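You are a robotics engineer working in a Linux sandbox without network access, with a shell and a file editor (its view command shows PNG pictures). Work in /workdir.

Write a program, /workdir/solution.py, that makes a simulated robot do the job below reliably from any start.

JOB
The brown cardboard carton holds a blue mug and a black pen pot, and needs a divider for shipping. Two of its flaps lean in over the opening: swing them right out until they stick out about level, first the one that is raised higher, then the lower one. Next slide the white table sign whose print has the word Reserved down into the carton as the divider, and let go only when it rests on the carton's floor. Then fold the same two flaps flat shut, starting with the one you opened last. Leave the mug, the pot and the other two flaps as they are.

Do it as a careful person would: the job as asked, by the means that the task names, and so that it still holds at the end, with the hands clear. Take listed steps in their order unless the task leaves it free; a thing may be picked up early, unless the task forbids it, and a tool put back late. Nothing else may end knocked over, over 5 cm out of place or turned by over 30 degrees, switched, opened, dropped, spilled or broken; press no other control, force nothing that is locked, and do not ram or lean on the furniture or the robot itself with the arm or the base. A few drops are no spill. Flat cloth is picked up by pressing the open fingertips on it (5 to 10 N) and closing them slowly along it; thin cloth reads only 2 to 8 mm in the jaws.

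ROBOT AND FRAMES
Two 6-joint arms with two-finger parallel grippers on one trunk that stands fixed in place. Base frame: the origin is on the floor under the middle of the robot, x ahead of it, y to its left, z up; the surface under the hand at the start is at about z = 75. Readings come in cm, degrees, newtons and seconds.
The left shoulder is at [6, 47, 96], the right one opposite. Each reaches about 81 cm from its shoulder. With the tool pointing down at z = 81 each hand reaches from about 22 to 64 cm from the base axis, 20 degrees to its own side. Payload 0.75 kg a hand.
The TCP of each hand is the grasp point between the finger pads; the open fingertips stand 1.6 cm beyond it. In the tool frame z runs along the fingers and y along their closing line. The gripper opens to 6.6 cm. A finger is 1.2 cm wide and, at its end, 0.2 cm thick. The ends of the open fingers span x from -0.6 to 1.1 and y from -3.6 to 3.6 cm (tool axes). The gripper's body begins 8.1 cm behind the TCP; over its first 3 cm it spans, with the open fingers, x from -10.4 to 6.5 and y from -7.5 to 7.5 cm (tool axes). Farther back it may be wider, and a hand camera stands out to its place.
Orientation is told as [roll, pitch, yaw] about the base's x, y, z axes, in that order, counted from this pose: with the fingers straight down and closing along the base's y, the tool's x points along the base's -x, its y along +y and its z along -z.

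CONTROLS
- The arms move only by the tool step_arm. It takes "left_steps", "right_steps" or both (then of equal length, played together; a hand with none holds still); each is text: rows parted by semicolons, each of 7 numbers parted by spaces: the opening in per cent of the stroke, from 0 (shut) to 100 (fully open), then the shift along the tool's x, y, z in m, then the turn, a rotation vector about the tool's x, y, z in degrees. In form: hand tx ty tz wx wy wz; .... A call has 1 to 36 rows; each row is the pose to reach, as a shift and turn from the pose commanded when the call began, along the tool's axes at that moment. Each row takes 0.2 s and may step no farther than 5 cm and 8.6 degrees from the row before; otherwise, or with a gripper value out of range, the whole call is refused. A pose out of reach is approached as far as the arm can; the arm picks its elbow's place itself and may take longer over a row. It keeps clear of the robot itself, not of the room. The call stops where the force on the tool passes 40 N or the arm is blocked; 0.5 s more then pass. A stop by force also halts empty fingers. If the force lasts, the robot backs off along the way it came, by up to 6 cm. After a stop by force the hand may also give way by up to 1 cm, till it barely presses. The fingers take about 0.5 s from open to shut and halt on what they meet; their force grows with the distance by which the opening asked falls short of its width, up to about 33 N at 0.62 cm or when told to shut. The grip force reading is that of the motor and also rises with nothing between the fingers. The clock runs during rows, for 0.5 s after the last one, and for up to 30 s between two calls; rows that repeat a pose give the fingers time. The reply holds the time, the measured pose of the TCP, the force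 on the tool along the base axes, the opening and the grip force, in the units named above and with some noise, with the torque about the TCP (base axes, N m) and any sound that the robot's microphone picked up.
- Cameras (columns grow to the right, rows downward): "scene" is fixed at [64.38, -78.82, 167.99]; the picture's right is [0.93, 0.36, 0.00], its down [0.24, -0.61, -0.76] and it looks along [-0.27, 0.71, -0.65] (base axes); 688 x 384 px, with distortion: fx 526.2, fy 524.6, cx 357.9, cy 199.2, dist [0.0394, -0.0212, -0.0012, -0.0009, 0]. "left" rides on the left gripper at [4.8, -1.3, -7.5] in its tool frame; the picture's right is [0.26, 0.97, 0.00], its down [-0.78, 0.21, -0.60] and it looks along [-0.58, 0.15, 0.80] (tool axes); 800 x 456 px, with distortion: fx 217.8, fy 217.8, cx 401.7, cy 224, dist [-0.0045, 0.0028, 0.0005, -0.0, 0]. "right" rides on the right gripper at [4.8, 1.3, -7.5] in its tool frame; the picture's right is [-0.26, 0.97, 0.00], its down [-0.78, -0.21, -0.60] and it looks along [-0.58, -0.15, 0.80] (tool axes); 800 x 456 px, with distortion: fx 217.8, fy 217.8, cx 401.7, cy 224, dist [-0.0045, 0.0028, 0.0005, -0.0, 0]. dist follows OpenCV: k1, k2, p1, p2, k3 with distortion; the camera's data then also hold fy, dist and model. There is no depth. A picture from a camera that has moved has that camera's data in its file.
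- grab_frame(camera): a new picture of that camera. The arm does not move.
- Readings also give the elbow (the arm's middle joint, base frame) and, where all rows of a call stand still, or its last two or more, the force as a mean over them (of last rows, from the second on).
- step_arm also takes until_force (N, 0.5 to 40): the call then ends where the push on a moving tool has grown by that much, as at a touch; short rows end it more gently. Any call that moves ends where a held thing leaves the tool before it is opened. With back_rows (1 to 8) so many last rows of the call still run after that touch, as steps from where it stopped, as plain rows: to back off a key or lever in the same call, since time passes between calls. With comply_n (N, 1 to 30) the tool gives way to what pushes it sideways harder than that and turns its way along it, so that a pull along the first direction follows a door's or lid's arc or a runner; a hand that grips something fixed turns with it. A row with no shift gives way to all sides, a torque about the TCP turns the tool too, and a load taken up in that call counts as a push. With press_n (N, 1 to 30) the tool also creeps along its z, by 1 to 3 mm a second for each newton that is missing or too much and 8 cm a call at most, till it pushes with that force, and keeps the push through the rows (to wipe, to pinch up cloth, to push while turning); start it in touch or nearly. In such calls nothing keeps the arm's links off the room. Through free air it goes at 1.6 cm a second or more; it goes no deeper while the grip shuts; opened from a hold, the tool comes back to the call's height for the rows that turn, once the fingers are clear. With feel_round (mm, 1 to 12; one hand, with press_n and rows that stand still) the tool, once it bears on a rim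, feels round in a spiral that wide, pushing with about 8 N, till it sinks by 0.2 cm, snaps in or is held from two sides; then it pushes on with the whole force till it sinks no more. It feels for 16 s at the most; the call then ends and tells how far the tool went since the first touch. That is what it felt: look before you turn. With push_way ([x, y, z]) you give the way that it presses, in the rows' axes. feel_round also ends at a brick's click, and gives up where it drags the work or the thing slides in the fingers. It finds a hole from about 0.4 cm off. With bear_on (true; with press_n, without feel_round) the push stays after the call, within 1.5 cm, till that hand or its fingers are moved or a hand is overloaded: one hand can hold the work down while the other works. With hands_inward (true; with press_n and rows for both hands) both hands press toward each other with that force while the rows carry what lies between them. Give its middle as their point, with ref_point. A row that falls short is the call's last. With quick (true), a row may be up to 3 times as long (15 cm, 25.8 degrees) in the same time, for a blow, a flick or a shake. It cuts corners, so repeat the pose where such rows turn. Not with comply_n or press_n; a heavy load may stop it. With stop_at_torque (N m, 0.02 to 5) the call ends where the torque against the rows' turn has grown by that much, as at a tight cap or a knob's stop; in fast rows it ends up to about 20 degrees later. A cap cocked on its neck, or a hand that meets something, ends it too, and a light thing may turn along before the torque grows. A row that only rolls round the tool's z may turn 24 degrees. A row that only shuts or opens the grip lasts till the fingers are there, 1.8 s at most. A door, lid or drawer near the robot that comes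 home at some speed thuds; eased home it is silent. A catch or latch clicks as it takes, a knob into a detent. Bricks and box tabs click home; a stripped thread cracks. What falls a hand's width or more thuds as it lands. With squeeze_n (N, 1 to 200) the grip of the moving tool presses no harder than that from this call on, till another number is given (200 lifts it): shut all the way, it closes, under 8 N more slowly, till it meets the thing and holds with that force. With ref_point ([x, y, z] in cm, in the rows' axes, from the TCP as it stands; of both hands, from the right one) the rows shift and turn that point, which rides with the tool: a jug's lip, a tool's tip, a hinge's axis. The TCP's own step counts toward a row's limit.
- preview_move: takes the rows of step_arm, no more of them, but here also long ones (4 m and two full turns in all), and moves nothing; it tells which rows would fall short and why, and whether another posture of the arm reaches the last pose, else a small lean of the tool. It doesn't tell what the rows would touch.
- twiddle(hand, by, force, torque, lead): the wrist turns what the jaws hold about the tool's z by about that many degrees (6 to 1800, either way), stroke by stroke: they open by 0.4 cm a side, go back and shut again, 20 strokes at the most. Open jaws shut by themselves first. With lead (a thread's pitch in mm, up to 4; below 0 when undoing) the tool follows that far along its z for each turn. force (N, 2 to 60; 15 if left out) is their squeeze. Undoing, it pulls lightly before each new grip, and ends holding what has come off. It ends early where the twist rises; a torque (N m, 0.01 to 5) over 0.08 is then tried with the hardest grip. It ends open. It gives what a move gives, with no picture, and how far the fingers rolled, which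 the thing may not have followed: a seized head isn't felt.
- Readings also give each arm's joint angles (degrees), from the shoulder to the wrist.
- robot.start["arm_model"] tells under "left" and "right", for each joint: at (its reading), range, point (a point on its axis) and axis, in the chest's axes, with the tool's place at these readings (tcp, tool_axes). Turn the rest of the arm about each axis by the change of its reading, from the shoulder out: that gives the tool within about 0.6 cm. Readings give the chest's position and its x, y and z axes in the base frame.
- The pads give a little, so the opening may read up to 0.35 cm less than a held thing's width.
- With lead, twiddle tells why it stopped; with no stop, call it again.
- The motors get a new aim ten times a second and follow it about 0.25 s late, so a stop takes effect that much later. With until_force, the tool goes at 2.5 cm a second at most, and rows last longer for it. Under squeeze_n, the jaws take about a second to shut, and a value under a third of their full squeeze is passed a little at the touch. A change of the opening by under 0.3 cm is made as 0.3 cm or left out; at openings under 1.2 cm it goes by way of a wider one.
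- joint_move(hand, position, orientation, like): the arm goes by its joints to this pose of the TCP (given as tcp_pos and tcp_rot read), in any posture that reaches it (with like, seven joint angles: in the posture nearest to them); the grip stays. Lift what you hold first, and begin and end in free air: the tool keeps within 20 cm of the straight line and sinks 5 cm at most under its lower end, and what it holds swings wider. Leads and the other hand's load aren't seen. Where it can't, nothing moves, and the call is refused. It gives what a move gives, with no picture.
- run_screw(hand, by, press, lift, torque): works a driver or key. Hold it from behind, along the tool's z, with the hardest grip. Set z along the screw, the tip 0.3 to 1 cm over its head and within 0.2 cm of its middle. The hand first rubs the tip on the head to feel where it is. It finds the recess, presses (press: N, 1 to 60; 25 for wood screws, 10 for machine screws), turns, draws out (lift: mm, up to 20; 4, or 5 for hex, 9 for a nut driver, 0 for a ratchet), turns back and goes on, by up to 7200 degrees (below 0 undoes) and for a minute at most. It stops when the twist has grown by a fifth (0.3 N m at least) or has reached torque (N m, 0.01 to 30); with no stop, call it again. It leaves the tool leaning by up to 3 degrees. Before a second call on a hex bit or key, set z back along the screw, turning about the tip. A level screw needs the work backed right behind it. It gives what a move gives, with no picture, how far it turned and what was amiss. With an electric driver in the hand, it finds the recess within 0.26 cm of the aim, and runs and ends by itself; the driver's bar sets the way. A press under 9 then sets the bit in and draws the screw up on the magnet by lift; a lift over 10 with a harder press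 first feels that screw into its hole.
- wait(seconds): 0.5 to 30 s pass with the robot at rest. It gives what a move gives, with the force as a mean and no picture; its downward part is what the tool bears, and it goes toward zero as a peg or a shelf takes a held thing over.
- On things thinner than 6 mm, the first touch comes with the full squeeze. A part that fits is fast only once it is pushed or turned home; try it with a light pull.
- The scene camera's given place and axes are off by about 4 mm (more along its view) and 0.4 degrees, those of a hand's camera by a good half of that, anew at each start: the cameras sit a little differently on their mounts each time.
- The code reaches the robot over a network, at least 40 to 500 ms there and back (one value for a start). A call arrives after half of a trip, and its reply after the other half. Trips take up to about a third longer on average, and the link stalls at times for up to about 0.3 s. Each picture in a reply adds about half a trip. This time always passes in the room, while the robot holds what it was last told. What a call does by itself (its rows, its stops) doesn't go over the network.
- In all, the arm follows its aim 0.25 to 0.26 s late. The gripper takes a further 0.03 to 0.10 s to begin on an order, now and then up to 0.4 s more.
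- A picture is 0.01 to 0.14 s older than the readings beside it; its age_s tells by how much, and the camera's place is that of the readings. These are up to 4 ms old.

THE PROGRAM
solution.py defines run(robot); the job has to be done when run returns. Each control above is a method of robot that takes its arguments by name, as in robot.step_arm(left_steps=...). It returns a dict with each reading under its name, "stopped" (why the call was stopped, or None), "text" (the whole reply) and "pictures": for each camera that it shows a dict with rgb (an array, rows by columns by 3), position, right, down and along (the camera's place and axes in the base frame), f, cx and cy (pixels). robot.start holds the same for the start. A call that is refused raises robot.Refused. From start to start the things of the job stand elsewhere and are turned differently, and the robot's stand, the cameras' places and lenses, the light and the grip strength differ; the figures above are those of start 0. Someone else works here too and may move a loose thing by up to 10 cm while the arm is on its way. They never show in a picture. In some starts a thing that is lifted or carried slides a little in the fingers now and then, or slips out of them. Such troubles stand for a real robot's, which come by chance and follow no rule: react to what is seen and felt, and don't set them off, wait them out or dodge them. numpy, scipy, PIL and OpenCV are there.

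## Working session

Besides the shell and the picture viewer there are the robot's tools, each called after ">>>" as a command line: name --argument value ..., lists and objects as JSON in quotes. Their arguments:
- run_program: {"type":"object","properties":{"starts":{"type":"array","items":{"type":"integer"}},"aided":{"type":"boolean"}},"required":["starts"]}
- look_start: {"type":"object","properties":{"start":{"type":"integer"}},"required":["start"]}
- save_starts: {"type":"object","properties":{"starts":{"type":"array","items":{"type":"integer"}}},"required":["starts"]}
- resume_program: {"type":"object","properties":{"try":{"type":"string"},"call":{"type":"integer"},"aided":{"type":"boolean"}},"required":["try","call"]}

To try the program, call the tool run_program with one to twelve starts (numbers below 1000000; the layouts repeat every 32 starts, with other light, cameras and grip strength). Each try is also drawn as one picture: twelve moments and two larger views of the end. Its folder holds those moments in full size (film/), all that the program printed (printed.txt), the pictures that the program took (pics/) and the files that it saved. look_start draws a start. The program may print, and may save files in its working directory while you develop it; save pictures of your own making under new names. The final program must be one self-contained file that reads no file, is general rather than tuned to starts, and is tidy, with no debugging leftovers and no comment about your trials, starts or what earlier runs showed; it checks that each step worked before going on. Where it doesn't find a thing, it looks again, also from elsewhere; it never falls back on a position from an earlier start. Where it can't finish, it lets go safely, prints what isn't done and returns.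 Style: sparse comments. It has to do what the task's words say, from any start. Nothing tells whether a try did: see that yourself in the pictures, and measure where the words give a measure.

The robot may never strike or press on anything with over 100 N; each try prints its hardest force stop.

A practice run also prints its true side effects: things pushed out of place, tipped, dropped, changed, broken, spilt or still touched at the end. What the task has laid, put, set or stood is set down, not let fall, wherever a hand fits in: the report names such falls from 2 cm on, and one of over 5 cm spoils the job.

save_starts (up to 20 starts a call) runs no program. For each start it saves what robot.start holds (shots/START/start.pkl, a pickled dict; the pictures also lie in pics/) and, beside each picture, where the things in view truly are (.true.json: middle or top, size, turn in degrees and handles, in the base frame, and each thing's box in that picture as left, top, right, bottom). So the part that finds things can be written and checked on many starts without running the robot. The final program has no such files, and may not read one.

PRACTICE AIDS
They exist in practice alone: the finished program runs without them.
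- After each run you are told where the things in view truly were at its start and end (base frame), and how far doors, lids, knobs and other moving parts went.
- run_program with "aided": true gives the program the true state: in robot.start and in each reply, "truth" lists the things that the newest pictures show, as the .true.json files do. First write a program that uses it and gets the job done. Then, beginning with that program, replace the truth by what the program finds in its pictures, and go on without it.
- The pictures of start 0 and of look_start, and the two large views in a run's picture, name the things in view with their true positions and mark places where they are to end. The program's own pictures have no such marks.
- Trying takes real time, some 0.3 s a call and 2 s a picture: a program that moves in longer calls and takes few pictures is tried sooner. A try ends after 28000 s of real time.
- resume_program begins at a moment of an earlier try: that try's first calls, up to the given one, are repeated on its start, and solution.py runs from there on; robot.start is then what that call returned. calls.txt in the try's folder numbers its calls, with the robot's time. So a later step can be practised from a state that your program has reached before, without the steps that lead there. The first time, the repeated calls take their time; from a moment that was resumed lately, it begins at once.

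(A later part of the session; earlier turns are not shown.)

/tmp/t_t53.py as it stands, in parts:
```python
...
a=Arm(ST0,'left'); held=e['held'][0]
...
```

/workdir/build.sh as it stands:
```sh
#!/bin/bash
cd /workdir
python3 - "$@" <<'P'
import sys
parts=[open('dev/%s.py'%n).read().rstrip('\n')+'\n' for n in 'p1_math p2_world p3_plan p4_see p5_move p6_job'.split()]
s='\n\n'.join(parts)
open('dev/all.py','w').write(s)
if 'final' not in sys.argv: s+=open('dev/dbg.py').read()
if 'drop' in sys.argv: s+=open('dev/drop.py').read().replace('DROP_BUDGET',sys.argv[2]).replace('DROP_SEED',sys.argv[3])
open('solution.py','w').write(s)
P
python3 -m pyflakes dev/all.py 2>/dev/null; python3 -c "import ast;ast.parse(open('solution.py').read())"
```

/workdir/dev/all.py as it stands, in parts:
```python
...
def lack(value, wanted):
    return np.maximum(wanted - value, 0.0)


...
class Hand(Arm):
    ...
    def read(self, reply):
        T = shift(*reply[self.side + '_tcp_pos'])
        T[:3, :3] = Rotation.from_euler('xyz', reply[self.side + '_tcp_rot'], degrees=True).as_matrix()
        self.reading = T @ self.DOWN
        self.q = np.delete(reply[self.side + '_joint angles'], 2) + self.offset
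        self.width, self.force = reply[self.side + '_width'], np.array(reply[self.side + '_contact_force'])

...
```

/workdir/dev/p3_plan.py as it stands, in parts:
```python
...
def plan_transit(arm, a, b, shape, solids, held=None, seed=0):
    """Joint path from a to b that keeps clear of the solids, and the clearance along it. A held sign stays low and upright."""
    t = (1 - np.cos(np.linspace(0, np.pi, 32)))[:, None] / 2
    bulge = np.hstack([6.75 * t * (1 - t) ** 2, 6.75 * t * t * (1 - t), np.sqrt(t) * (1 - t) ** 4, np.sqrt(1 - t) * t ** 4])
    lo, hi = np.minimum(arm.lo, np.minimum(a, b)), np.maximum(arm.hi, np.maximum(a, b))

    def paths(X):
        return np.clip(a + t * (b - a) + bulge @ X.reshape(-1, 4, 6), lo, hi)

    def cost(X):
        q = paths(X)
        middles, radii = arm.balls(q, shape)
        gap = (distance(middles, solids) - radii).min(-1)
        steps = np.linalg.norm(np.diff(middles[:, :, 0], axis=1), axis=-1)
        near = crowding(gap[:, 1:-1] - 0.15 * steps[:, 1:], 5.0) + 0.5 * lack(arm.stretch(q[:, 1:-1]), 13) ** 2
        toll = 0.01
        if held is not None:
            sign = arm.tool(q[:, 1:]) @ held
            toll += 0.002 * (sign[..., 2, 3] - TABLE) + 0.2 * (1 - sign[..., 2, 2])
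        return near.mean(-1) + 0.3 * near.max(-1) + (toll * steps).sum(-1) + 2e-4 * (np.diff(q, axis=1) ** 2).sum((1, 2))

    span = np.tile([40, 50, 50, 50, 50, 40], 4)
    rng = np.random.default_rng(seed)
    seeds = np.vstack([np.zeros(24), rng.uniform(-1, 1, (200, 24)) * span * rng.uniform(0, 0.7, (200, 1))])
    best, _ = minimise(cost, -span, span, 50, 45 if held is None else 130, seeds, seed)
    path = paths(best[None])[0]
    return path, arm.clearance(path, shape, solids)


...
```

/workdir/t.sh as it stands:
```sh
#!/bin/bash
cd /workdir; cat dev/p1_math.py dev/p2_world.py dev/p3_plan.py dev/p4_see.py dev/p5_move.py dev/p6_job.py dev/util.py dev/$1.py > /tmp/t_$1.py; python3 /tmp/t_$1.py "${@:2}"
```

```bash
cd /workdir && cat runs/023_start93/log.txt | cut -c1-160
```

```text
q [ 18.  47.  34.   6.  94. 140.] tcp [60. 27. 96.] F [-3.  0.  0.] None
--
q [ 19.  51.  27.   6.  95. 140.] tcp [61. 26. 97.] F [10. -2.  4.] None
--
q [ 20.  52.  24.   6.  95. 140.] tcp [61. 25. 97.] F [-28.  10.  -6.] None
--
q [ 27.  53.  24.   6.  94. 140.] tcp [59. 18. 97.] F [-23.  11.  -9.] None
q [ 29.  53.  24.   5.  94. 141.] tcp [57. 16. 97.] F [-15.  13.  -7.] None
--
q [ 30.  49.  30.   5.  94. 140.] tcp [56. 16. 97.] F [ 32. -17.   4.] None
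--
q [ 30.  40.  45.   6.  94. 140.] tcp [52. 18. 98.] F [ 31. -17.   5.] None
--
```

```bash
cd /workdir && python3 - <<'E'
s=open('dev/p3_plan.py').read()
s=s.replace('''    lo, hi = np.minimum(arm.lo, np.minimum(a, b)), np.maximum(arm.hi, np.maximum(a, b))

    def paths''','''    lo, hi = np.minimum(arm.lo, np.minimum(a, b)), np.maximum(arm.hi, np.maximum(a, b))
    bent = min(42, a[2], b[2])   # in a straighter arm, friction reads as a large force

    def paths''')
s=s.replace('''        toll = 0.01
        if held''','''        near += 0.06 * lack(q[:, 1:-1, 2], bent) ** 2
        toll = 0.01
        if held''')
open('dev/p3_plan.py','w').write(s)
E
./t.sh t53; ./build.sh
```

```text
[ 5. 52. 46. 10. 83. 88.] [62. 38. 86.] 2.7 spare 2.8
[ 8. 50. 46. 11. 84. 92.] [62. 35. 88.] 4.7 spare 2.8
[ 11.  48.  45.  10.  85. 101.] [61. 33. 90.] 5.8 spare 2.6
[ 13.  46.  44.   8.  85. 114.] [61. 31. 92.] 5.7 spare 2.5
[ 16.  45.  43.   6.  85. 128.] [61. 29. 95.] 4.9 spare 2.4
[ 18.  43.  43.   5.  86. 140.] [60. 27. 97.] 5.6 spare 2.3
[ 22.  41.  44.   4.  86. 149.] [59. 25. 98.] 5.3 spare 2.4
[ 25.  39.  45.   5.  85. 154.] [ 57.  21. 100.] 4.7 spare 2.5
[ 30.  37.  45.   6.  85. 154.] [ 55.  17. 101.] 4.5 spare 2.7
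[ 34.  36.  46.   8.  84. 153.] [ 52.  13. 102.] 5.2 spare 2.7
[ 39.  36.  45.   9.  82. 151.] [ 49.   8. 102.] 5.7 spare 2.6
[ 43.  38.  43.   9.  79. 150.] [ 47.   4. 102.] 4.9 spare 2.3
[ 47.  41.  40.   7.  77. 151.] [ 46.   1. 101.] 4.5 spare 1.9
[ 49.  45.  38.   5.  76. 153.] [45. -2. 98.] 4.5 spare 1.6
[ 51.  50.  36.   3.  76. 156.] [45. -3. 94.] 3.4 spare 1.4
[ 52.  54.  36.   3.  77. 158.] [44. -2. 90.] 2.7 spare 1.4
```

>>> run_program --starts '[96,97,98,99,100,101]' --aided true

```text
start 96: the program ran to its end; ended at 448 s after 156 calls; force stops 0; side effects: none; picture: runs/024_start96/film.png
truly, at the start (base frame, cm): carton near flap middle [40.8, 15.9, 94.0], turned to -35.1 degrees (shut -90.0, open 104.0); carton far flap middle [43.4, -2.7, 91.9], turned to -60.2 degrees (shut -90.0, open 72.0); table sign middle [38.5, 36.3, 80.4], turned -94.0 degrees; carton wall flap middle [27.8, 3.6, 96.6], turned to 3.0 degrees (shut -90.0, open 3.0); pen pot middle [32.8, 4.3, 80.3], turned -172.0 degrees; open carton middle [42.2, 5.6, 82.0], turned -172.0 degrees; mug middle [51.9, 5.1, 80.1], turned -82.0 degrees; carton room flap middle [61.2, 8.3, 85.0], turned to 128.2 degrees (shut -90.0, open 128.0)
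truly, at the end (base frame, cm): carton near flap middle [41.2, 13.0, 88.5], turned to -90.0 degrees (shut -90.0, open 104.0); carton far flap middle [43.3, -1.8, 88.5], turned to -90.0 degrees (shut -90.0, open 72.0); table sign middle [42.3, 5.0, 80.8], turned -83.0 degrees; place card middle [20.0, -48.8, 75.1], turned -85.0 degrees; place card middle [20.0, -65.8, 75.1], turned -92.0 degrees
truly, parts that move: carton near flap turns from -90 (shut) to 104 (open) degrees: -35.1 at the start, -90 to 97.5 on the way, -90 at the end; carton far flap turns from -90 (shut) to 72 (open) degrees: -60.2 at the start, -90 to 97.2 on the way, -90 at the end; carton wall flap turns from -90 (shut) to 3 (open) degrees: 3 at the start, 3 to 3.1 on the way, 3.1 at the end; carton room flap turns from -90 (shut) to 128 (open) degrees: 128.2 at the start, 128.2 to 128.9 on the way, 128.9 at the end; right cable flap turns from 0 (shut) to 100 (open) degrees: -0 at the start, -0 to -0 on the way, -0 at the end
f0>96 | f1>50 | f1>93 | pick | set_down | f1>-90 | f0>-89 | 156 calls 448 s, 333 MB, cpu 139 s

start 97: the program ran to its end; ended at 671 s after 230 calls; force stops 0; side effects: none; picture: runs/024_start97/film.png
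truly, at the start (base frame, cm): carton near flap middle [40.9, -12.2, 94.0], turned to -35.1 degrees (shut -90.0, open 104.0); carton far flap middle [57.0, -21.8, 91.9], turned to -60.2 degrees (shut -90.0, open 72.0); table sign middle [52.6, 21.8, 80.4], turned 14.0 degrees; carton wall flap middle [42.3, -30.0, 96.6], turned to 3.0 degrees (shut -90.0, open 3.0); pen pot middle [44.9, -25.7, 80.3], turned -121.0 degrees; open carton middle [49.8, -17.5, 82.0], turned -121.0 degrees; place card middle [35.0, -47.1, 75.1], turned -85.0 degrees; carton room flap middle [59.6, -1.0, 85.0], turned to 128.2 degrees (shut -90.0, open 128.0); mug middle [56.2, -10.3, 80.1], turned -31.0 degrees
truly, at the end (base frame, cm): carton near flap middle [42.8, -14.1, 88.5], turned to -90.0 degrees (shut -90.0, open 104.0); carton far flap middle [55.9, -21.4, 88.5], turned to -90.0 degrees (shut -90.0, open 72.0); table sign middle [47.8, -17.2, 80.8], turned -28.0 degrees; carton wall flap middle [42.3, -30.5, 96.6], turned to 2.9 degrees (shut -90.0, open 3.0); place card middle [35.0, -47.1, 75.1], turned -85.0 degrees
truly, parts that move: carton near flap turns from -90 (shut) to 104 (open) degrees: -35.1 at the start, -90 to 99.2 on the way, -90 at the end; carton far flap turns from -90 (shut) to 72 (open) degrees: -60.2 at the start, -90 to 98.1 on the way, -90 at the end; carton wall flap turns from -90 (shut) to 3 (open) degrees: 3 at the start, 2.9 to 3.1 on the way, 2.9 at the end; carton room flap turns from -90 (shut) to 128 (open) degrees: 128.2 at the start, 128.2 to 129.4 on the way, 129.4 at the end; left cable flap turns from 0 (shut) to 100 (open) degrees: -0 at the start, -0 to -0 on the way, -0 at the end; ink pad lid turns from 0 (shut) to 178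 (open) degrees: 178 at the start, 178 to 178 on the way, 178 at the end
slide | f0>47 | slide | slide | f0>99 | f1>100 | pick | hand_over | set_down | f1>-90 | f0>-89 | slide | 230 calls 671 s, 356 MB, cpu 200 s

start 98: the program ran to its end; ended at 504 s after 180 calls; force stops 0; side effects: none; picture: runs/024_start98/film.png
truly, at the start (base frame, cm): carton near flap middle [48.5, -4.6, 94.0], turned to -35.1 degrees (shut -90.0, open 104.0); carton far flap middle [60.4, 10.0, 91.9], turned to -60.2 degrees (shut -90.0, open 72.0); table sign middle [48.7, 41.9, 80.4], turned 158.0 degrees; carton room flap middle [40.2, 15.6, 85.0], turned to 128.2 degrees (shut -90.0, open 128.0); rubber stamp middle [38.0, -72.0, 78.9], turned -90.0 degrees; mug middle [48.9, 10.9, 80.1], turned 51.0 degrees; place card middle [34.2, -56.0, 75.1], turned -92.0 degrees; ink pad middle [31.4, -87.0, 75.6], turned -90.0 degrees; ink pad lid middle [38.9, -87.0, 75.5], turned to 178.0 degrees (shut 0.0, open 178.0); open carton middle [55.1, 3.5, 82.0], turned -39.0 degrees; microfibre cloth middle [56.8, -54.8, 75.3], its own corners [[69.6, -66.2, 75.3], [68.4, -42.9, 75.4], [44.8, -43.9, 75.3], [45.9, -67.2, 75.3]], 100% lying open; carton wall flap middle [66.4, -5.7, 96.6], turned to 3.0 degrees (shut -90.0, open 3.0); place card middle [34.2, -39.0, 75.1], turned -85.0 degrees
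truly, at the end (base frame, cm): carton near flap middle [50.7, -2.5, 88.5], turned to -90.0 degrees (shut -90.0, open 104.0); carton far flap middle [59.7, 9.5, 88.5], turned to -90.0 degrees (shut -90.0, open 72.0); table sign middle [55.1, 3.3, 80.8], turned 54.0 degrees; place card middle [34.2, -56.0, 75.1], turned -92.0 degrees; place card middle [34.2, -39.0, 75.1], turned -85.0 degrees
truly, parts that move: carton near flap turns from -90 (shut) to 104 (open) degrees: -35.1 at the start, -90 to 98.6 on the way, -90 at the end; carton far flap turns from -90 (shut) to 72 (open) degrees: -60.2 at the start, -90 to 99.9 on the way, -90 at the end; carton room flap turns from -90 (shut) to 128 (open) degrees: 128.2 at the start, 128.2 to 129.3 on the way, 129.3 at the end; ink pad lid turns from 0 (shut) to 178 (open) degrees: 178 at the start, 178 to 178 on the way, 178 at the end; carton wall flap turns from -90 (shut) to 3 (open) degrees: 3 at the start, 2.8 to 3.1 on the way, 2.8 at the end; left latch of the clear box turns from 0 (shut) to 158 (open) degrees: 158 at the start, 158 to 158 on the way, 158 at the end
slide | f0>97 | f1>99 | pick | hand_over | set_down | f1>-89 | f0>-89 | slide | 180 calls 504 s, 343 MB, cpu 142 s

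start 99: the program ran to its end; ended at 411 s after 139 calls; force stops 0; side effects: none; picture: runs/024_start99/film.png
truly, at the start (base frame, cm): carton near flap middle [37.7, 0.7, 94.0], turned to -35.1 degrees (shut -90.0, open 104.0); carton far flap middle [41.5, -17.7, 91.9], turned to -60.2 degrees (shut -90.0, open 72.0); table sign middle [46.9, 37.9, 80.4], turned -124.0 degrees; carton top [39.8, -9.5, 75.4], turned -168.0 degrees; carton wall flap middle [25.6, -12.5, 96.6], turned to 3.0 degrees (shut -90.0, open 3.0); pen pot middle [30.5, -11.4, 80.3], turned -168.0 degrees; open carton middle [39.8, -9.5, 82.0], turned -168.0 degrees; mug middle [49.5, -9.3, 80.1], turned -78.0 degrees; carton room flap middle [58.6, -5.6, 85.0], turned to 128.2 degrees (shut -90.0, open 128.0)
truly, at the end (base frame, cm): carton near flap middle [38.3, -2.2, 88.5], turned to -90.0 degrees (shut -90.0, open 104.0); carton far flap middle [41.3, -16.9, 88.5], turned to -90.0 degrees (shut -90.0, open 72.0); table sign middle [39.1, -8.6, 80.8], turned 103.0 degrees; carton wall flap middle [25.5, -12.5, 96.6], turned to 3.1 degrees (shut -90.0, open 3.0); place card middle [35.0, -47.2, 75.1], turned -85.0 degrees
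truly, parts that move: carton near flap turns from -90 (shut) to 104 (open) degrees: -35.1 at the start, -90 to 98.7 on the way, -90 at the end; carton far flap turns from -90 (shut) to 72 (open) degrees: -60.2 at the start, -90 to 96.4 on the way, -90 at the end; carton wall flap turns from -90 (shut) to 3 (open) degrees: 3 at the start, 3 to 3.1 on the way, 3.1 at the end; carton room flap turns from -90 (shut) to 128 (open) degrees: 128.2 at the start, 128.2 to 128.9 on the way, 128.9 at the end; right cable flap turns from 0 (shut) to 100 (open) degrees: -0 at the start, -0 to -0 on the way, -0 at the end
f0>97 | f1>97 | pick | set_down | f1>-89 | f0>-90 | 139 calls 411 s, 357 MB, cpu 122 s

start 100: the program ran to its end; ended at 369 s after 134 calls; force stops 0; side effects: none; picture: runs/024_start100/film.png
truly, at the start (base frame, cm): carton near flap middle [33.4, 4.0, 94.0], turned to -35.1 degrees (shut -90.0, open 104.0); carton far flap middle [43.6, -11.7, 91.9], turned to -60.2 degrees (shut -90.0, open 72.0); table sign middle [36.4, 27.0, 80.4], turned -163.0 degrees; carton top [39.0, -4.7, 75.4], turned -147.0 degrees; carton wall flap middle [26.8, -12.6, 96.6], turned to 3.0 degrees (shut -90.0, open 3.0); pen pot middle [31.0, -9.8, 80.3], turned -147.0 degrees; open carton middle [39.0, -4.7, 82.0], turned -147.0 degrees; mug middle [47.9, -1.0, 80.1], turned -57.0 degrees; carton room flap middle [55.1, 5.7, 85.0], turned to 128.2 degrees (shut -90.0, open 128.0)
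truly, at the end (base frame, cm): carton near flap middle [34.9, 1.6, 88.5], turned to -90.0 degrees (shut -90.0, open 104.0); carton far flap middle [43.1, -11.0, 88.5], turned to -90.0 degrees (shut -90.0, open 72.0); table sign middle [38.4, -4.3, 80.8], turned -57.0 degrees; place card middle [29.0, -54.0, 75.1], turned -85.0 degrees; carton wall flap middle [26.8, -12.6, 96.6], turned to 3.1 degrees (shut -90.0, open 3.0)
truly, parts that move: carton near flap turns from -90 (shut) to 104 (open) degrees: -35.1 at the start, -90 to 96.2 on the way, -90 at the end; carton far flap turns from -90 (shut) to 72 (open) degrees: -60.2 at the start, -90 to 96.6 on the way, -90 at the end; carton wall flap turns from -90 (shut) to 3 (open) degrees: 3 at the start, 3 to 3.1 on the way, 3.1 at the end; carton room flap turns from -90 (shut) to 128 (open) degrees: 128.2 at the start, 128.2 to 128.9 on the way, 128.9 at the end; right cable flap turns from 0 (shut) to 100 (open) degrees: -0 at the start, -0 to -0 on the way, -0 at the end
f0>97 | f1>98 | pick | set_down | f1>-89 | f0>-90 | 134 calls 369 s, 350 MB, cpu 106 s

start 101: the program ran to its end; ended at 406 s after 155 calls; force stops 0; side effects: none; picture: runs/024_start101/film.png
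truly, at the start (base frame, cm): carton near flap middle [33.5, -9.3, 94.0], turned to -35.1 degrees (shut -90.0, open 104.0); carton far flap middle [42.0, -26.1, 91.9], turned to -60.2 degrees (shut -90.0, open 72.0); table sign middle [44.9, 20.4, 80.4], turned -105.0 degrees; carton top [38.2, -18.6, 75.4], turned -153.0 degrees; carton wall flap middle [25.2, -25.2, 96.6], turned to 3.0 degrees (shut -90.0, open 3.0); pen pot middle [29.7, -22.9, 80.3], turned -153.0 degrees; open carton middle [38.2, -18.6, 82.0], turned -153.0 degrees; mug middle [47.5, -15.9, 80.1], turned -63.0 degrees
truly, at the end (base frame, cm): carton near flap middle [34.8, -11.9, 88.5], turned to -90.0 degrees (shut -90.0, open 104.0); carton far flap middle [41.6, -25.3, 88.5], turned to -90.0 degrees (shut -90.0, open 72.0); table sign middle [38.1, -18.2, 80.8], turned -64.0 degrees; carton wall flap middle [25.2, -25.2, 96.6], turned to 3.1 degrees (shut -90.0, open 3.0); place card middle [30.0, -58.5, 75.1], turned -85.0 degrees
truly, parts that move: carton near flap turns from -90 (shut) to 104 (open) degrees: -35.1 at the start, -90 to 99.1 on the way, -90 at the end; carton far flap turns from -90 (shut) to 72 (open) degrees: -60.2 at the start, -90 to 97.5 on the way, -90 at the end; carton wall flap turns from -90 (shut) to 3 (open) degrees: 3 at the start, 3 to 3.1 on the way, 3.1 at the end; carton room flap turns from -90 (shut) to 128 (open) degrees: 128.2 at the start, 128.2 to 128.9 on the way, 128.9 at the end; left cable flap turns from 0 (shut) to 100 (open) degrees: -0 at the start, -0 to -0 on the way, -0 at the end
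f0>97 | f1>97 | pick | hand_over | set_down | f1>-89 | f0>-89 | 155 calls 406 s, 353 MB, cpu 120 s
```

>>> run_program --starts '[102,103,104,105,106,107]' --aided true

```text
start 102: the program ran to its end; ended at 495 s after 171 calls; force stops 0; side effects: none; picture: runs/025_start102/film.png
truly, at the start (base frame, cm): carton near flap middle [56.0, -14.8, 94.0], turned to -35.1 degrees (shut -90.0, open 104.0); carton far flap middle [57.1, 4.0, 91.9], turned to -60.2 degrees (shut -90.0, open 72.0); table sign middle [52.9, 29.4, 80.4], turned 124.0 degrees; carton room flap middle [37.4, -3.3, 85.0], turned to 128.2 degrees (shut -90.0, open 128.0); rubber stamp middle [38.0, -87.0, 78.9], turned -90.0 degrees; place card middle [30.0, -58.6, 75.1], turned -92.0 degrees; mug middle [47.2, -2.1, 80.1], turned 87.0 degrees; microfibre cloth middle [56.8, -69.8, 75.3], its own corners [[69.6, -81.2, 75.3], [68.4, -57.9, 75.4], [44.8, -58.9, 75.3], [45.9, -82.2, 75.3]], 100% lying open; ink pad middle [31.4, -102.0, 75.6], turned -90.0 degrees; ink pad lid middle [38.9, -102.0, 75.5], turned to 178.0 degrees (shut 0.0, open 178.0); open carton middle [56.6, -4.4, 82.0], turned -3.0 degrees; place card middle [30.0, -41.6, 75.1], turned -85.0 degrees; back leaf of the table 9 card middle [30.0, -41.6, 75.0], turned to -0.0 degrees (shut 0.0, open 180.0)
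truly, at the end (base frame, cm): carton near flap middle [56.2, -11.9, 88.5], turned to -90.0 degrees (shut -90.0, open 104.0); carton far flap middle [57.0, 3.1, 88.5], turned to -90.0 degrees (shut -90.0, open 72.0); table sign middle [56.6, -4.4, 80.8], turned 79.0 degrees; place card middle [30.0, -58.6, 75.1], turned -92.0 degrees; place card middle [30.0, -41.6, 75.1], turned -85.0 degrees
truly, parts that move: carton near flap turns from -90 (shut) to 104 (open) degrees: -35.1 at the start, -90 to 95.8 on the way, -90 at the end; carton far flap turns from -90 (shut) to 72 (open) degrees: -60.2 at the start, -90 to 96.8 on the way, -90 at the end; carton room flap turns from -90 (shut) to 128 (open) degrees: 128.2 at the start, 128.2 to 128.9 on the way, 128.9 at the end; ink pad lid turns from 0 (shut) to 178 (open) degrees: 178 at the start, 178 to 178 on the way, 178 at the end; back leaf of the table 9 card turns from 0 (shut) to 180 (open) degrees: -0 at the start, -0 to -0 on the way, -0 at the end; carton wall flap turns from -90 (shut) to 3 (open) degrees: 3 at the start, 3 to 3.1 on the way, 3.1 at the end; right cable flap turns from 0 (shut) to 100 (open) degrees: -0 at the start, -0 to -0 on the way, -0 at the end
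f0>96 | f1>98 | pick | hand_over | set_down | f1>-90 | f0>-87 | f0>-89 | 171 calls 495 s, 351 MB, cpu 150 s

start 103: the program ran to its end; ended at 464 s after 162 calls; force stops 0; side effects: none; picture: runs/025_start103/film.png
truly, at the start (base frame, cm): carton near flap middle [47.1, -8.0, 94.0], turned to -35.1 degrees (shut -90.0, open 104.0); carton far flap middle [61.7, 3.9, 91.9], turned to -60.2 degrees (shut -90.0, open 72.0); table sign middle [63.1, 37.6, 80.4], turned -3.0 degrees; carton room flap middle [43.1, 13.5, 85.0], turned to 128.2 degrees (shut -90.0, open 128.0); mug middle [50.6, 7.1, 80.1], turned 39.0 degrees; carton wall flap middle [64.4, -12.7, 96.6], turned to 3.0 degrees (shut -90.0, open 3.0); open carton middle [55.2, -1.4, 82.0], turned -51.0 degrees; place card middle [35.0, -39.0, 75.1], turned -85.0 degrees; back leaf of the table 9 card middle [35.0, -39.0, 75.0], turned to -0.0 degrees (shut 0.0, open 180.0)
truly, at the end (base frame, cm): carton near flap middle [49.4, -6.1, 88.5], turned to -90.0 degrees (shut -90.0, open 104.0); carton far flap middle [61.0, 3.3, 88.5], turned to -90.0 degrees (shut -90.0, open 72.0); table sign middle [55.1, -0.7, 80.8], turned -140.0 degrees; place card middle [35.0, -56.0, 75.1], turned -92.0 degrees
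truly, parts that move: carton near flap turns from -90 (shut) to 104 (open) degrees: -35.1 at the start, -90 to 97.6 on the way, -90 at the end; carton far flap turns from -90 (shut) to 72 (open) degrees: -60.2 at the start, -90 to 96.9 on the way, -90 at the end; carton room flap turns from -90 (shut) to 128 (open) degrees: 128.2 at the start, 128.2 to 128.9 on the way, 128.9 at the end; carton wall flap turns from -90 (shut) to 3 (open) degrees: 3 at the start, 3 to 3.1 on the way, 3.1 at the end; back leaf of the table 9 card turns from 0 (shut) to 180 (open) degrees: -0 at the start, -0 to -0 on the way, -0 at the end; right cable flap turns from 0 (shut) to 100 (open) degrees: -0 at the start, -0 to -0 on the way, -0 at the end
f0>96 | f1>98 | pick | hand_over | set_down | f1>-90 | f0>-89 | 162 calls 463 s, 358 MB, cpu 137 s

start 104: the program ran to its end; ended at 704 s after 249 calls; force stops 0; side effects: none; picture: runs/025_start104/film.png
truly, at the start (base frame, cm): carton near flap middle [42.5, -17.6, 94.0], turned to -35.1 degrees (shut -90.0, open 104.0); carton far flap middle [55.7, -30.9, 91.9], turned to -60.2 degrees (shut -90.0, open 72.0); table sign middle [47.8, 9.8, 80.4], turned -37.0 degrees; carton wall flap middle [39.5, -35.3, 96.6], turned to 3.0 degrees (shut -90.0, open 3.0); pen pot middle [43.1, -31.7, 80.3], turned -135.0 degrees; open carton middle [49.8, -25.0, 82.0], turned -135.0 degrees
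truly, at the end (base frame, cm): carton near flap middle [43.4, -20.0, 88.5], turned to -90.0 degrees (shut -90.0, open 104.0); carton far flap middle [54.2, -30.4, 88.5], turned to -90.0 degrees (shut -90.0, open 72.0); table sign middle [48.8, -24.9, 80.8], turned -43.0 degrees; carton wall flap middle [38.7, -35.7, 96.6], turned to 3.0 degrees (shut -90.0, open 3.0)
truly, parts that move: carton near flap turns from -90 (shut) to 104 (open) degrees: -35.1 at the start, -90 to 98 on the way, -90 at the end; carton far flap turns from -90 (shut) to 72 (open) degrees: -60.2 at the start, -90 to 95.7 on the way, -90 at the end; carton wall flap turns from -90 (shut) to 3 (open) degrees: 3 at the start, 3 to 3.1 on the way, 3 at the end; carton room flap turns from -90 (shut) to 128 (open) degrees: 128.2 at the start, 128.2 to 129.4 on the way, 129.4 at the end; right cable flap turns from 0 (shut) to 100 (open) degrees: -0 at the start, -0 to -0 on the way, -0 at the end
pick | set_down | set_aside | slide | f0>47 | slide | f0>96 | f1>97 | pick | Setback: the sign does not show under the hand. | pick | hand_over | set_down | f1>-89 | f0>-89 | slide | 249 calls 704 s, 333 MB, cpu 206 s

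start 105: the program ran to its end; ended at 518 s after 185 calls; force stops 0; side effects: none; picture: runs/025_start105/film.png
truly, at the start (base frame, cm): carton near flap middle [48.1, 0.0, 94.0], turned to -35.1 degrees (shut -90.0, open 104.0); carton far flap middle [35.4, -13.9, 91.9], turned to -60.2 degrees (shut -90.0, open 72.0); table sign middle [44.9, 21.3, 80.4], turned -161.0 degrees; carton wall flap middle [30.4, 2.2, 96.6], turned to 3.0 degrees (shut -90.0, open 3.0); pen pot middle [34.1, -1.2, 80.3], turned 137.0 degrees; open carton middle [41.1, -7.7, 82.0], turned 137.0 degrees; mug middle [46.9, -15.4, 80.1], turned -133.0 degrees; carton room flap middle [55.2, -20.7, 85.0], turned to 128.2 degrees (shut -90.0, open 128.0)
truly, at the end (base frame, cm): carton near flap middle [46.2, -2.2, 88.5], turned to -90.0 degrees (shut -90.0, open 104.0); carton far flap middle [36.0, -13.2, 88.5], turned to -90.0 degrees (shut -90.0, open 72.0); table sign middle [41.2, -8.0, 80.8], turned -132.0 degrees; place card middle [30.0, -62.2, 75.1], turned -92.0 degrees
truly, parts that move: carton near flap turns from -90 (shut) to 104 (open) degrees: -35.1 at the start, -90 to 99.4 on the way, -90 at the end; carton far flap turns from -90 (shut) to 72 (open) degrees: -60.2 at the start, -90 to 96.5 on the way, -90 at the end; carton wall flap turns from -90 (shut) to 3 (open) degrees: 3 at the start, 3 to 3.1 on the way, 3.1 at the end; carton room flap turns from -90 (shut) to 128 (open) degrees: 128.2 at the start, 128.2 to 128.8 on the way, 128.8 at the end; right cable flap turns from 0 (shut) to 100 (open) degrees: -0 at the start, -0 to -0 on the way, -0 at the end
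f0>99 | f1>96 | pick | Setback: the sign does not show under the hand. | pick | hand_over | set_down | f1>-90 | f0>-64 | f0>-89 | 185 calls 518 s, 349 MB, cpu 159 s

start 106: the program ran to its end; ended at 659 s after 210 calls; force stops 0; side effects: none; picture: runs/025_start106/film.png
truly, at the start (base frame, cm): carton near flap middle [59.4, -3.8, 94.0], turned to -35.1 degrees (shut -90.0, open 104.0); carton far flap middle [50.2, -20.1, 91.9], turned to -60.2 degrees (shut -90.0, open 72.0); table sign middle [29.0, 19.8, 80.4], turned 96.0 degrees; carton wall flap middle [41.6, -5.6, 96.6], turned to 3.0 degrees (shut -90.0, open 3.0); pen pot middle [46.0, -8.1, 80.3], turned 150.0 degrees; open carton middle [54.3, -12.8, 82.0], turned 150.0 degrees; mug middle [61.7, -19.0, 80.1], turned -120.0 degrees
truly, at the end (base frame, cm): carton near flap middle [57.0, -6.0, 88.5], turned to -90.0 degrees (shut -90.0, open 104.0); carton far flap middle [49.7, -19.1, 88.5], turned to -90.0 degrees (shut -90.0, open 72.0); table sign middle [53.2, -13.1, 80.8], turned 61.0 degrees; place card middle [25.0, -51.0, 75.1], turned -85.0 degrees
truly, parts that move: carton near flap turns from -90 (shut) to 104 (open) degrees: -35.1 at the start, -90 to 98.8 on the way, -90 at the end; carton far flap turns from -90 (shut) to 72 (open) degrees: -60.2 at the start, -90 to 97.6 on the way, -90 at the end; carton wall flap turns from -90 (shut) to 3 (open) degrees: 3 at the start, 3 to 3.1 on the way, 3 at the end; carton room flap turns from -90 (shut) to 128 (open) degrees: 128.2 at the start, 128.2 to 129.6 on the way, 129.6 at the end
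slide | slide | f0>97 | f1>98 | pick | hand_over | set_down | f1>-90 | f0>-30 | f0>-90 | slide | 210 calls 659 s, 333 MB, cpu 202 s

start 107: the program ran to its end; ended at 596 s after 185 calls; force stops 0; side effects: none; picture: runs/025_start107/film.png
truly, at the start (base frame, cm): carton near flap middle [63.9, -17.3, 94.0], turned to -35.1 degrees (shut -90.0, open 104.0); carton far flap middle [45.3, -19.8, 91.9], turned to -60.2 degrees (shut -90.0, open 72.0); table sign middle [33.8, 23.5, 80.4], turned 73.0 degrees; carton wall flap middle [51.7, -4.3, 96.6], turned to 3.0 degrees (shut -90.0, open 3.0); carton room flap middle [56.1, -37.7, 85.0], turned to 128.2 degrees (shut -90.0, open 128.0); pen pot middle [52.3, -9.3, 80.3], turned 98.0 degrees; mug middle [53.1, -28.4, 80.1], turned -172.0 degrees; open carton middle [53.6, -18.7, 82.0], turned 98.0 degrees; place card middle [30.0, -48.3, 75.1], turned -85.0 degrees; back leaf of the table 9 card middle [30.0, -48.3, 75.0], turned to -0.0 degrees (shut 0.0, open 180.0)
truly, at the end (base frame, cm): carton near flap middle [60.8, -17.7, 88.5], turned to -90.0 degrees (shut -90.0, open 104.0); carton far flap middle [45.9, -19.6, 88.5], turned to -90.0 degrees (shut -90.0, open 72.0); table sign middle [53.2, -18.5, 80.8], turned -171.0 degrees; place card middle [30.0, -48.3, 75.1], turned -85.0 degrees
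truly, parts that move: carton near flap turns from -90 (shut) to 104 (open) degrees: -35.1 at the start, -90 to 95.5 on the way, -90 at the end; carton far flap turns from -90 (shut) to 72 (open) degrees: -60.2 at the start, -90 to 93.8 on the way, -90 at the end; carton wall flap turns from -90 (shut) to 3 (open) degrees: 3 at the start, 3 to 3.1 on the way, 3.1 at the end; carton room flap turns from -90 (shut) to 128 (open) degrees: 128.2 at the start, 128.2 to 129.3 on the way, 129.3 at the end; back leaf of the table 9 card turns from 0 (shut) to 180 (open) degrees: -0 at the start, -0 to -0 on the way, -0 at the end; back leaf of the table 8 card turns from 0 (shut) to 180 (open) degrees: -0 at the start, -0 to -0 on the way, -0 at the end
slide | f0>96 | f1>94 | pick | hand_over | set_down | f1>-90 | f0>-89 | slide | 185 calls 596 s, 333 MB, cpu 222 s
```

>>> run_program --starts '[108,110,111,112,113,114]' --aided true

```text
start 108: the program ran to its end; ended at 522 s after 171 calls; force stops 0; side effects: none; picture: runs/026_start108/film.png
truly, at the start (base frame, cm): carton near flap middle [45.6, -25.5, 94.0], turned to -35.1 degrees (shut -90.0, open 104.0); carton far flap middle [61.4, -15.3, 91.9], turned to -60.2 degrees (shut -90.0, open 72.0); table sign middle [60.0, 27.2, 80.4], turned -118.0 degrees; carton room flap middle [43.9, -3.8, 85.0], turned to 128.2 degrees (shut -90.0, open 128.0); carton wall flap middle [62.2, -32.1, 96.6], turned to 3.0 degrees (shut -90.0, open 3.0); open carton middle [54.3, -19.9, 82.0], turned -57.0 degrees; mug middle [50.6, -11.0, 80.1], turned 33.0 degrees; pen pot middle [59.5, -27.9, 80.3], turned -57.0 degrees; place card middle [33.2, -49.0, 75.1], turned -85.0 degrees; back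 leaf of the table 9 card middle [33.2, -49.0, 75.0], turned to -0.0 degrees (shut 0.0, open 180.0)
truly, at the end (base frame, cm): carton near flap middle [48.0, -24.0, 88.5], turned to -90.0 degrees (shut -90.0, open 104.0); carton far flap middle [60.6, -15.8, 88.5], turned to -90.0 degrees (shut -90.0, open 72.0); table sign middle [54.3, -20.3, 80.8], turned -147.0 degrees; place card middle [33.2, -49.0, 75.1], turned -85.0 degrees
truly, parts that move: carton near flap turns from -90 (shut) to 104 (open) degrees: -35.1 at the start, -90 to 97.5 on the way, -90 at the end; carton far flap turns from -90 (shut) to 72 (open) degrees: -60.2 at the start, -90 to 99.7 on the way, -90 at the end; carton room flap turns from -90 (shut) to 128 (open) degrees: 128.2 at the start, 128.2 to 128.9 on the way, 128.9 at the end; carton wall flap turns from -90 (shut) to 3 (open) degrees: 3 at the start, 3 to 3.1 on the way, 3.1 at the end; back leaf of the table 9 card turns from 0 (shut) to 180 (open) degrees: -0 at the start, -0 to -0 on the way, -0 at the end; right cable flap turns from 0 (shut) to 100 (open) degrees: -0 at the start, -0 to -0 on the way, -0 at the end
f0>97 | f1>100 | pick | hand_over | set_down | f1>-61 | f1>-90 | f0>-90 | 171 calls 521 s, 352 MB, cpu 154 s

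start 110: the program ran to its end; ended at 599 s after 218 calls; force stops 0; side effects: none; picture: runs/026_start110/film.png
truly, at the start (base frame, cm): carton near flap middle [56.0, -0.3, 94.0], turned to -35.1 degrees (shut -90.0, open 104.0); carton far flap middle [38.3, -6.5, 91.9], turned to -60.2 degrees (shut -90.0, open 72.0); table sign middle [49.4, 34.6, 80.4], turned 14.0 degrees; carton wall flap middle [41.4, 10.0, 96.6], turned to 3.0 degrees (shut -90.0, open 3.0); open carton middle [46.2, -3.7, 82.0], turned 109.0 degrees; carton room flap middle [52.5, -21.8, 85.0], turned to 128.2 degrees (shut -90.0, open 128.0); place card middle [33.9, -39.0, 75.1], turned -85.0 degrees; back leaf of the table 9 card middle [33.9, -39.0, 75.0], turned to -0.0 degrees (shut 0.0, open 180.0)
truly, at the end (base frame, cm): carton near flap middle [53.3, -1.2, 88.5], turned to -90.0 degrees (shut -90.0, open 104.0); carton far flap middle [39.1, -6.2, 88.5], turned to -90.0 degrees (shut -90.0, open 72.0); table sign middle [46.7, -2.9, 80.8], turned -159.0 degrees; place card middle [33.9, -56.0, 75.1], turned -92.0 degrees; place card middle [33.9, -39.0, 75.1], turned -85.0 degrees
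truly, parts that move: carton near flap turns from -90 (shut) to 104 (open) degrees: -35.1 at the start, -90 to 99.4 on the way, -90 at the end; carton far flap turns from -90 (shut) to 72 (open) degrees: -60.2 at the start, -90 to 96.5 on the way, -90 at the end; carton wall flap turns from -90 (shut) to 3 (open) degrees: 3 at the start, 3 to 3.1 on the way, 3.1 at the end; carton room flap turns from -90 (shut) to 128 (open) degrees: 128.2 at the start, 128.2 to 128.9 on the way, 128.9 at the end; back leaf of the table 9 card turns from 0 (shut) to 180 (open) degrees: -0 at the start, -0 to -0 on the way, -0 at the end; right cable flap turns from 0 (shut) to 100 (open) degrees: -0 at the start, -0 to -0 on the way, -0 at the end; left latch of the clear box turns from 0 (shut) to 158 (open) degrees: 158 at the start, 158 to 158 on the way, 158 at the end
f0>77 | f0>99 | f1>97 | pick | hand_over | set_down | f1>-90 | f0>37 | f0>11 | f0>-89 | 218 calls 599 s, 351 MB, cpu 208 s

start 111: the program ran to its end; ended at 429 s after 160 calls; force stops 0; side effects: none; picture: runs/026_start111/film.png
truly, at the start (base frame, cm): carton near flap middle [60.0, -22.0, 94.0], turned to -35.1 degrees (shut -90.0, open 104.0); carton far flap middle [52.2, -4.9, 91.9], turned to -60.2 degrees (shut -90.0, open 72.0); table sign middle [55.8, 19.9, 80.4], turned -73.0 degrees; place card middle [35.0, -65.5, 75.1], turned -92.0 degrees; carton room flap middle [38.2, -20.5, 85.0], turned to 128.2 degrees (shut -90.0, open 128.0); rubber stamp middle [43.0, -97.0, 78.9], turned -90.0 degrees; mug middle [46.3, -14.8, 80.1], turned 115.0 degrees; place card middle [35.0, -48.5, 75.1], turned -85.0 degrees; back leaf of the table 9 card middle [35.0,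 -48.5, 75.0], turned to -0.0 degrees (shut 0.0, open 180.0); open carton middle [55.7, -12.5, 82.0], turned 25.0 degrees; carton wall flap middle [68.9, -6.5, 96.6], turned to 3.0 degrees (shut -90.0, open 3.0)
truly, at the end (base frame, cm): carton near flap middle [58.8, -19.3, 88.5], turned to -90.0 degrees (shut -90.0, open 104.0); carton far flap middle [52.6, -5.7, 88.5], turned to -90.0 degrees (shut -90.0, open 72.0); table sign middle [55.1, -12.6, 80.8], turned -70.0 degrees; place card middle [35.0, -48.5, 75.1], turned -85.0 degrees
truly, parts that move: carton near flap turns from -90 (shut) to 104 (open) degrees: -35.1 at the start, -90 to 97.8 on the way, -90 at the end; carton far flap turns from -90 (shut) to 72 (open) degrees: -60.2 at the start, -90 to 99 on the way, -90 at the end; carton room flap turns from -90 (shut) to 128 (open) degrees: 128.2 at the start, 128.2 to 128.9 on the way, 128.9 at the end; back leaf of the table 9 card turns from 0 (shut) to 180 (open) degrees: -0 at the start, -0 to -0 on the way, -0 at the end; carton wall flap turns from -90 (shut) to 3 (open) degrees: 3 at the start, 3 to 3.1 on the way, 3.1 at the end; back leaf of the table 8 card turns from 0 (shut) to 180 (open) degrees: -0 at the start, -0 to -0 on the way, -0 at the end; right cable flap turns from 0 (shut) to 100 (open) degrees: -0 at the start, -0 to -0 on the way, -0 at the end
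f0>98 | f1>98 | pick | hand_over | set_down | f1>-89 | f0>-90 | 160 calls 429 s, 365 MB, cpu 124 s

start 112: the program ran to its end; ended at 458 s after 167 calls; force stops 0; side effects: none; picture: runs/026_start112/film.png
truly, at the start (base frame, cm): carton near flap middle [47.9, -9.0, 94.0], turned to -35.1 degrees (shut -90.0, open 104.0); carton far flap middle [41.0, -26.5, 91.9], turned to -60.2 degrees (shut -90.0, open 72.0); table sign middle [42.9, 11.1, 80.4], turned -27.0 degrees; carton wall flap middle [30.6, -13.4, 96.6], turned to 3.0 degrees (shut -90.0, open 3.0); pen pot middle [35.3, -15.2, 80.3], turned 159.0 degrees; open carton middle [44.1, -18.7, 82.0], turned 159.0 degrees; mug middle [52.3, -23.8, 80.1], turned -111.0 degrees; carton room flap middle [62.0, -25.7, 85.0], turned to 128.2 degrees (shut -90.0, open 128.0)
truly, at the end (base frame, cm): carton near flap middle [46.8, -11.7, 88.5], turned to -90.0 degrees (shut -90.0, open 104.0); carton far flap middle [41.4, -25.7, 88.5], turned to -90.0 degrees (shut -90.0, open 72.0); table sign middle [42.9, -18.8, 80.8], turned 68.0 degrees; carton wall flap middle [30.6, -13.4, 96.6], turned to 3.1 degrees (shut -90.0, open 3.0)
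truly, parts that move: carton near flap turns from -90 (shut) to 104 (open) degrees: -35.1 at the start, -90 to 99.9 on the way, -90 at the end; carton far flap turns from -90 (shut) to 72 (open) degrees: -60.2 at the start, -90 to 98.3 on the way, -90 at the end; carton wall flap turns from -90 (shut) to 3 (open) degrees: 3 at the start, 3 to 3.1 on the way, 3.1 at the end; carton room flap turns from -90 (shut) to 128 (open) degrees: 128.2 at the start, 128.2 to 128.9 on the way, 128.9 at the end
f0>97 | f1>100 | pick | hand_over | set_down | f1>-90 | f0>-68 | f0>-90 | 167 calls 458 s, 333 MB, cpu 139 s

start 113: the program ran to its end; ended at 682 s after 230 calls; force stops 0; side effects: none; picture: runs/026_start113/film.png
truly, at the start (base frame, cm): carton near flap middle [61.7, -34.5, 94.0], turned to -35.1 degrees (shut -90.0, open 104.0); carton far flap middle [43.1, -32.1, 91.9], turned to -60.2 degrees (shut -90.0, open 72.0); table sign middle [43.4, 11.4, 80.4], turned -150.0 degrees; carton wall flap middle [53.3, -18.8, 96.6], turned to 3.0 degrees (shut -90.0, open 3.0); carton room flap middle [48.9, -52.2, 85.0], turned to 128.2 degrees (shut -90.0, open 128.0); mug middle [48.4, -42.4, 80.1], turned 173.0 degrees; open carton middle [51.4, -33.2, 82.0], turned 83.0 degrees
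truly, at the end (base frame, cm): carton near flap middle [58.3, -34.9, 88.5], turned to -90.0 degrees (shut -90.0, open 104.0); carton far flap middle [43.5, -32.8, 88.5], turned to -90.0 degrees (shut -90.0, open 72.0); table sign middle [51.9, -33.6, 80.8], turned 177.0 degrees; place card middle [30.0, -65.9, 75.1], turned -85.0 degrees
truly, parts that move: carton near flap turns from -90 (shut) to 104 (open) degrees: -35.1 at the start, -90 to 98.8 on the way, -90 at the end; carton far flap turns from -90 (shut) to 72 (open) degrees: -60.2 at the start, -90 to 95.2 on the way, -90 at the end; carton wall flap turns from -90 (shut) to 3 (open) degrees: 3 at the start, 3 to 3.1 on the way, 3.1 at the end; carton room flap turns from -90 (shut) to 128 (open) degrees: 128.2 at the start, 128.2 to 129.7 on the way, 129.7 at the end; back leaf of the table 8 card turns from 0 (shut) to 180 (open) degrees: -0 at the start, -0 to -0 on the way, -0 at the end; back leaf of the table 9 card turns from 0 (shut) to 180 (open) degrees: -0 at the start, -0 to -0 on the way, -0 at the end
slide | slide | f0>45 | slide | f0>97 | f1>95 | pick | set_down | f1>35 | f1>-90 | f0>-90 | slide | slide | 230 calls 682 s, 348 MB, cpu 216 s

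start 114: the program ran to its end; ended at 548 s after 197 calls; force stops 0; side effects: none; picture: runs/026_start114/film.png
truly, at the start (base frame, cm): carton near flap middle [40.8, -21.6, 94.0], turned to -35.1 degrees (shut -90.0, open 104.0); carton far flap middle [58.1, -14.2, 91.9], turned to -60.2 degrees (shut -90.0, open 72.0); table sign middle [46.7, 25.1, 80.4], turned 111.0 degrees; carton wall flap middle [56.1, -30.9, 96.6], turned to 3.0 degrees (shut -90.0, open 3.0); carton room flap middle [42.9, 0.2, 85.0], turned to 128.2 degrees (shut -90.0, open 128.0); mug middle [48.3, -8.1, 80.1], turned 23.0 degrees; open carton middle [50.4, -17.5, 82.0], turned -67.0 degrees; pen pot middle [54.1, -26.2, 80.3], turned -67.0 degrees; place card middle [30.0, -53.8, 75.1], turned -85.0 degrees; back leaf of the table 9 card middle [30.0, -53.8, 75.0], turned to -0.0 degrees (shut 0.0, open 180.0)
truly, at the end (base frame, cm): carton near flap middle [43.0, -20.7, 88.5], turned to -90.0 degrees (shut -90.0, open 104.0); carton far flap middle [56.8, -14.7, 88.5], turned to -90.0 degrees (shut -90.0, open 72.0); table sign middle [49.4, -17.9, 80.8], turned -155.0 degrees; place card middle [30.0, -53.8, 75.1], turned -85.0 degrees; carton wall flap middle [55.7, -31.0, 96.6], turned to 3.0 degrees (shut -90.0, open 3.0)
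truly, parts that move: carton near flap turns from -90 (shut) to 104 (open) degrees: -35.1 at the start, -90 to 99.8 on the way, -90 at the end; carton far flap turns from -90 (shut) to 72 (open) degrees: -60.2 at the start, -90 to 103.9 on the way, -90 at the end; carton wall flap turns from -90 (shut) to 3 (open) degrees: 3 at the start, 3 to 3.1 on the way, 3 at the end; carton room flap turns from -90 (shut) to 128 (open) degrees: 128.2 at the start, 128.2 to 129.1 on the way, 129.1 at the end; back leaf of the table 9 card turns from 0 (shut) to 180 (open) degrees: -0 at the start, -0 to -0 on the way, -0 at the end; right cable flap turns from 0 (shut) to 100 (open) degrees: -0 at the start, -0 to -0 on the way, -0 at the end
slide | f0>50 | slide | f0>98 | f1>99 | pick | hand_over | set_down | f1>-90 | f0>-89 | slide | 197 calls 548 s, 349 MB, cpu 172 s
```

```bash
cd /workdir && for r in 025_start104 025_start105; do grep -B7 -A9 'does not show' runs/$r/log.txt | grep -v 'place_costs\|track' | sed -e 's/ C \[[^]]*\]//' -e 's/ \[[0-9]*s [0-9]*MB\]//' -e 's/dC.*true \[[^]]*\]//' | cut -c1-150; echo; done; grep -h edge_aside runs/02[2456]_*/log.txt | awk '{printf "%s ", $3}'; grep -c thud runs/02[456]_*/log.txt | sed 's/.*start//;s/.log.txt//' | tr '\n' ' '
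```

```text
        fit_sign [51.2 16.5 75.  -0.  -0.  17.7] share 0.77 left [0.4 0.3 0.  0.1 0.1 1.2]
        word_match 0.59
 135  386s inspect_sign(0,)  
 135  386s see_sign()   dS [-0.2 -0.4 -0. ] yaw 1 tilt 0/0
        edge_aside 0.30 0.08
 139  398s take() raised  dS [-0.2 -0.4 -0. ] yaw 1 tilt 0/0
 139  398s pick() raised  dS [-0.2 -0.4 -0. ] yaw 1 tilt 0/0
Setback: the sign does not show under the hand.
 145  414s see_carton()   dS [-0.2 -0.4 -0. ] yaw 1 tilt 0/0
 145  414s recover()   dS [-0.2 -0.4 -0. ] yaw 1 tilt 0/0
        fit_sign [51.2 16.5 75.  -0.  -0.  17.5] share 0.74 left [0.5 0.4 0.  0.1 0.1 1.3]
        fit_sign [51.2 16.5 75.  -0.   0.  17.4] share 0.77 left [0.4 0.3 0.  0.1 0.1 1.2]
        word_match 0.56
 149  426s inspect_sign(0,)  

        fit_sign [44.1 20.3 75.  -0.  -0.  19.3] share 0.88 left [0.5 0.5 0.  0.1 0.1 1. ]
        word_match 0.58
  75  228s inspect_sign(0,)  
  75  228s see_sign()   dS [-0.8 -1.  -0. ] yaw 0 tilt 0/0
        edge_aside -1.40 0.01
  80  246s take() raised  dS [-0.8 -1.  -0. ] yaw 0 tilt 0/0
  80  246s pick() raised  dS [-0.8 -1.  -0. ] yaw 0 tilt 0/0
Setback: the sign does not show under the hand.
  85  260s see_carton()   dS [-0.8 -1.  -0. ] yaw 0 tilt 0/0
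  85  260s recover()   dS [-0.8 -1.  -0. ] yaw 0 tilt 0/0
        fit_sign [45.1 20.7 75.  -0.  -0.  19.1] share 0.87 left [0.5 0.5 0.  0.1 0.1 1. ]
        fit_sign [45.1 20.6 75.  -0.  -0.  19.1] share 0.87 left [0.5 0.5 0.  0.1 0.1 1. ]
        word_match 0.59
  89  272s inspect_sign(0,)  

0.27 0.27 0.27 0.32 0.27 0.39 0.28 0.34 0.38 0.32 0.23 0.25 0.41 0.27 0.27 0.45 0.18 0.36 0.41 0.49 0.40 0.52 0.36 0.66 0.44 0.36 0.27 0.46 0.50 0.28 0.19 0.41 0.20 0.38 0.49 0.28 0.53 0.36 0.03 0.43 0.29 0.03 0.08 0.08 0.29 0.43 0.01 0.00 0.44 0.42 0.35 0.27 0.44 0.23 0.28 0.35 0.27 0.23 0.55 0.23 0.22 0.39 0.52 0.39 0.46 0.54 0.14 0.29 0.28 0.51 0.25 0.15 0.41 100:1 101:0 96:1 97:2 98:1 99:2 102:2 103:1 104:0 105:1 106:1 107:0 108:1 110:0 111:1 112:1 113:1 114:0 
```

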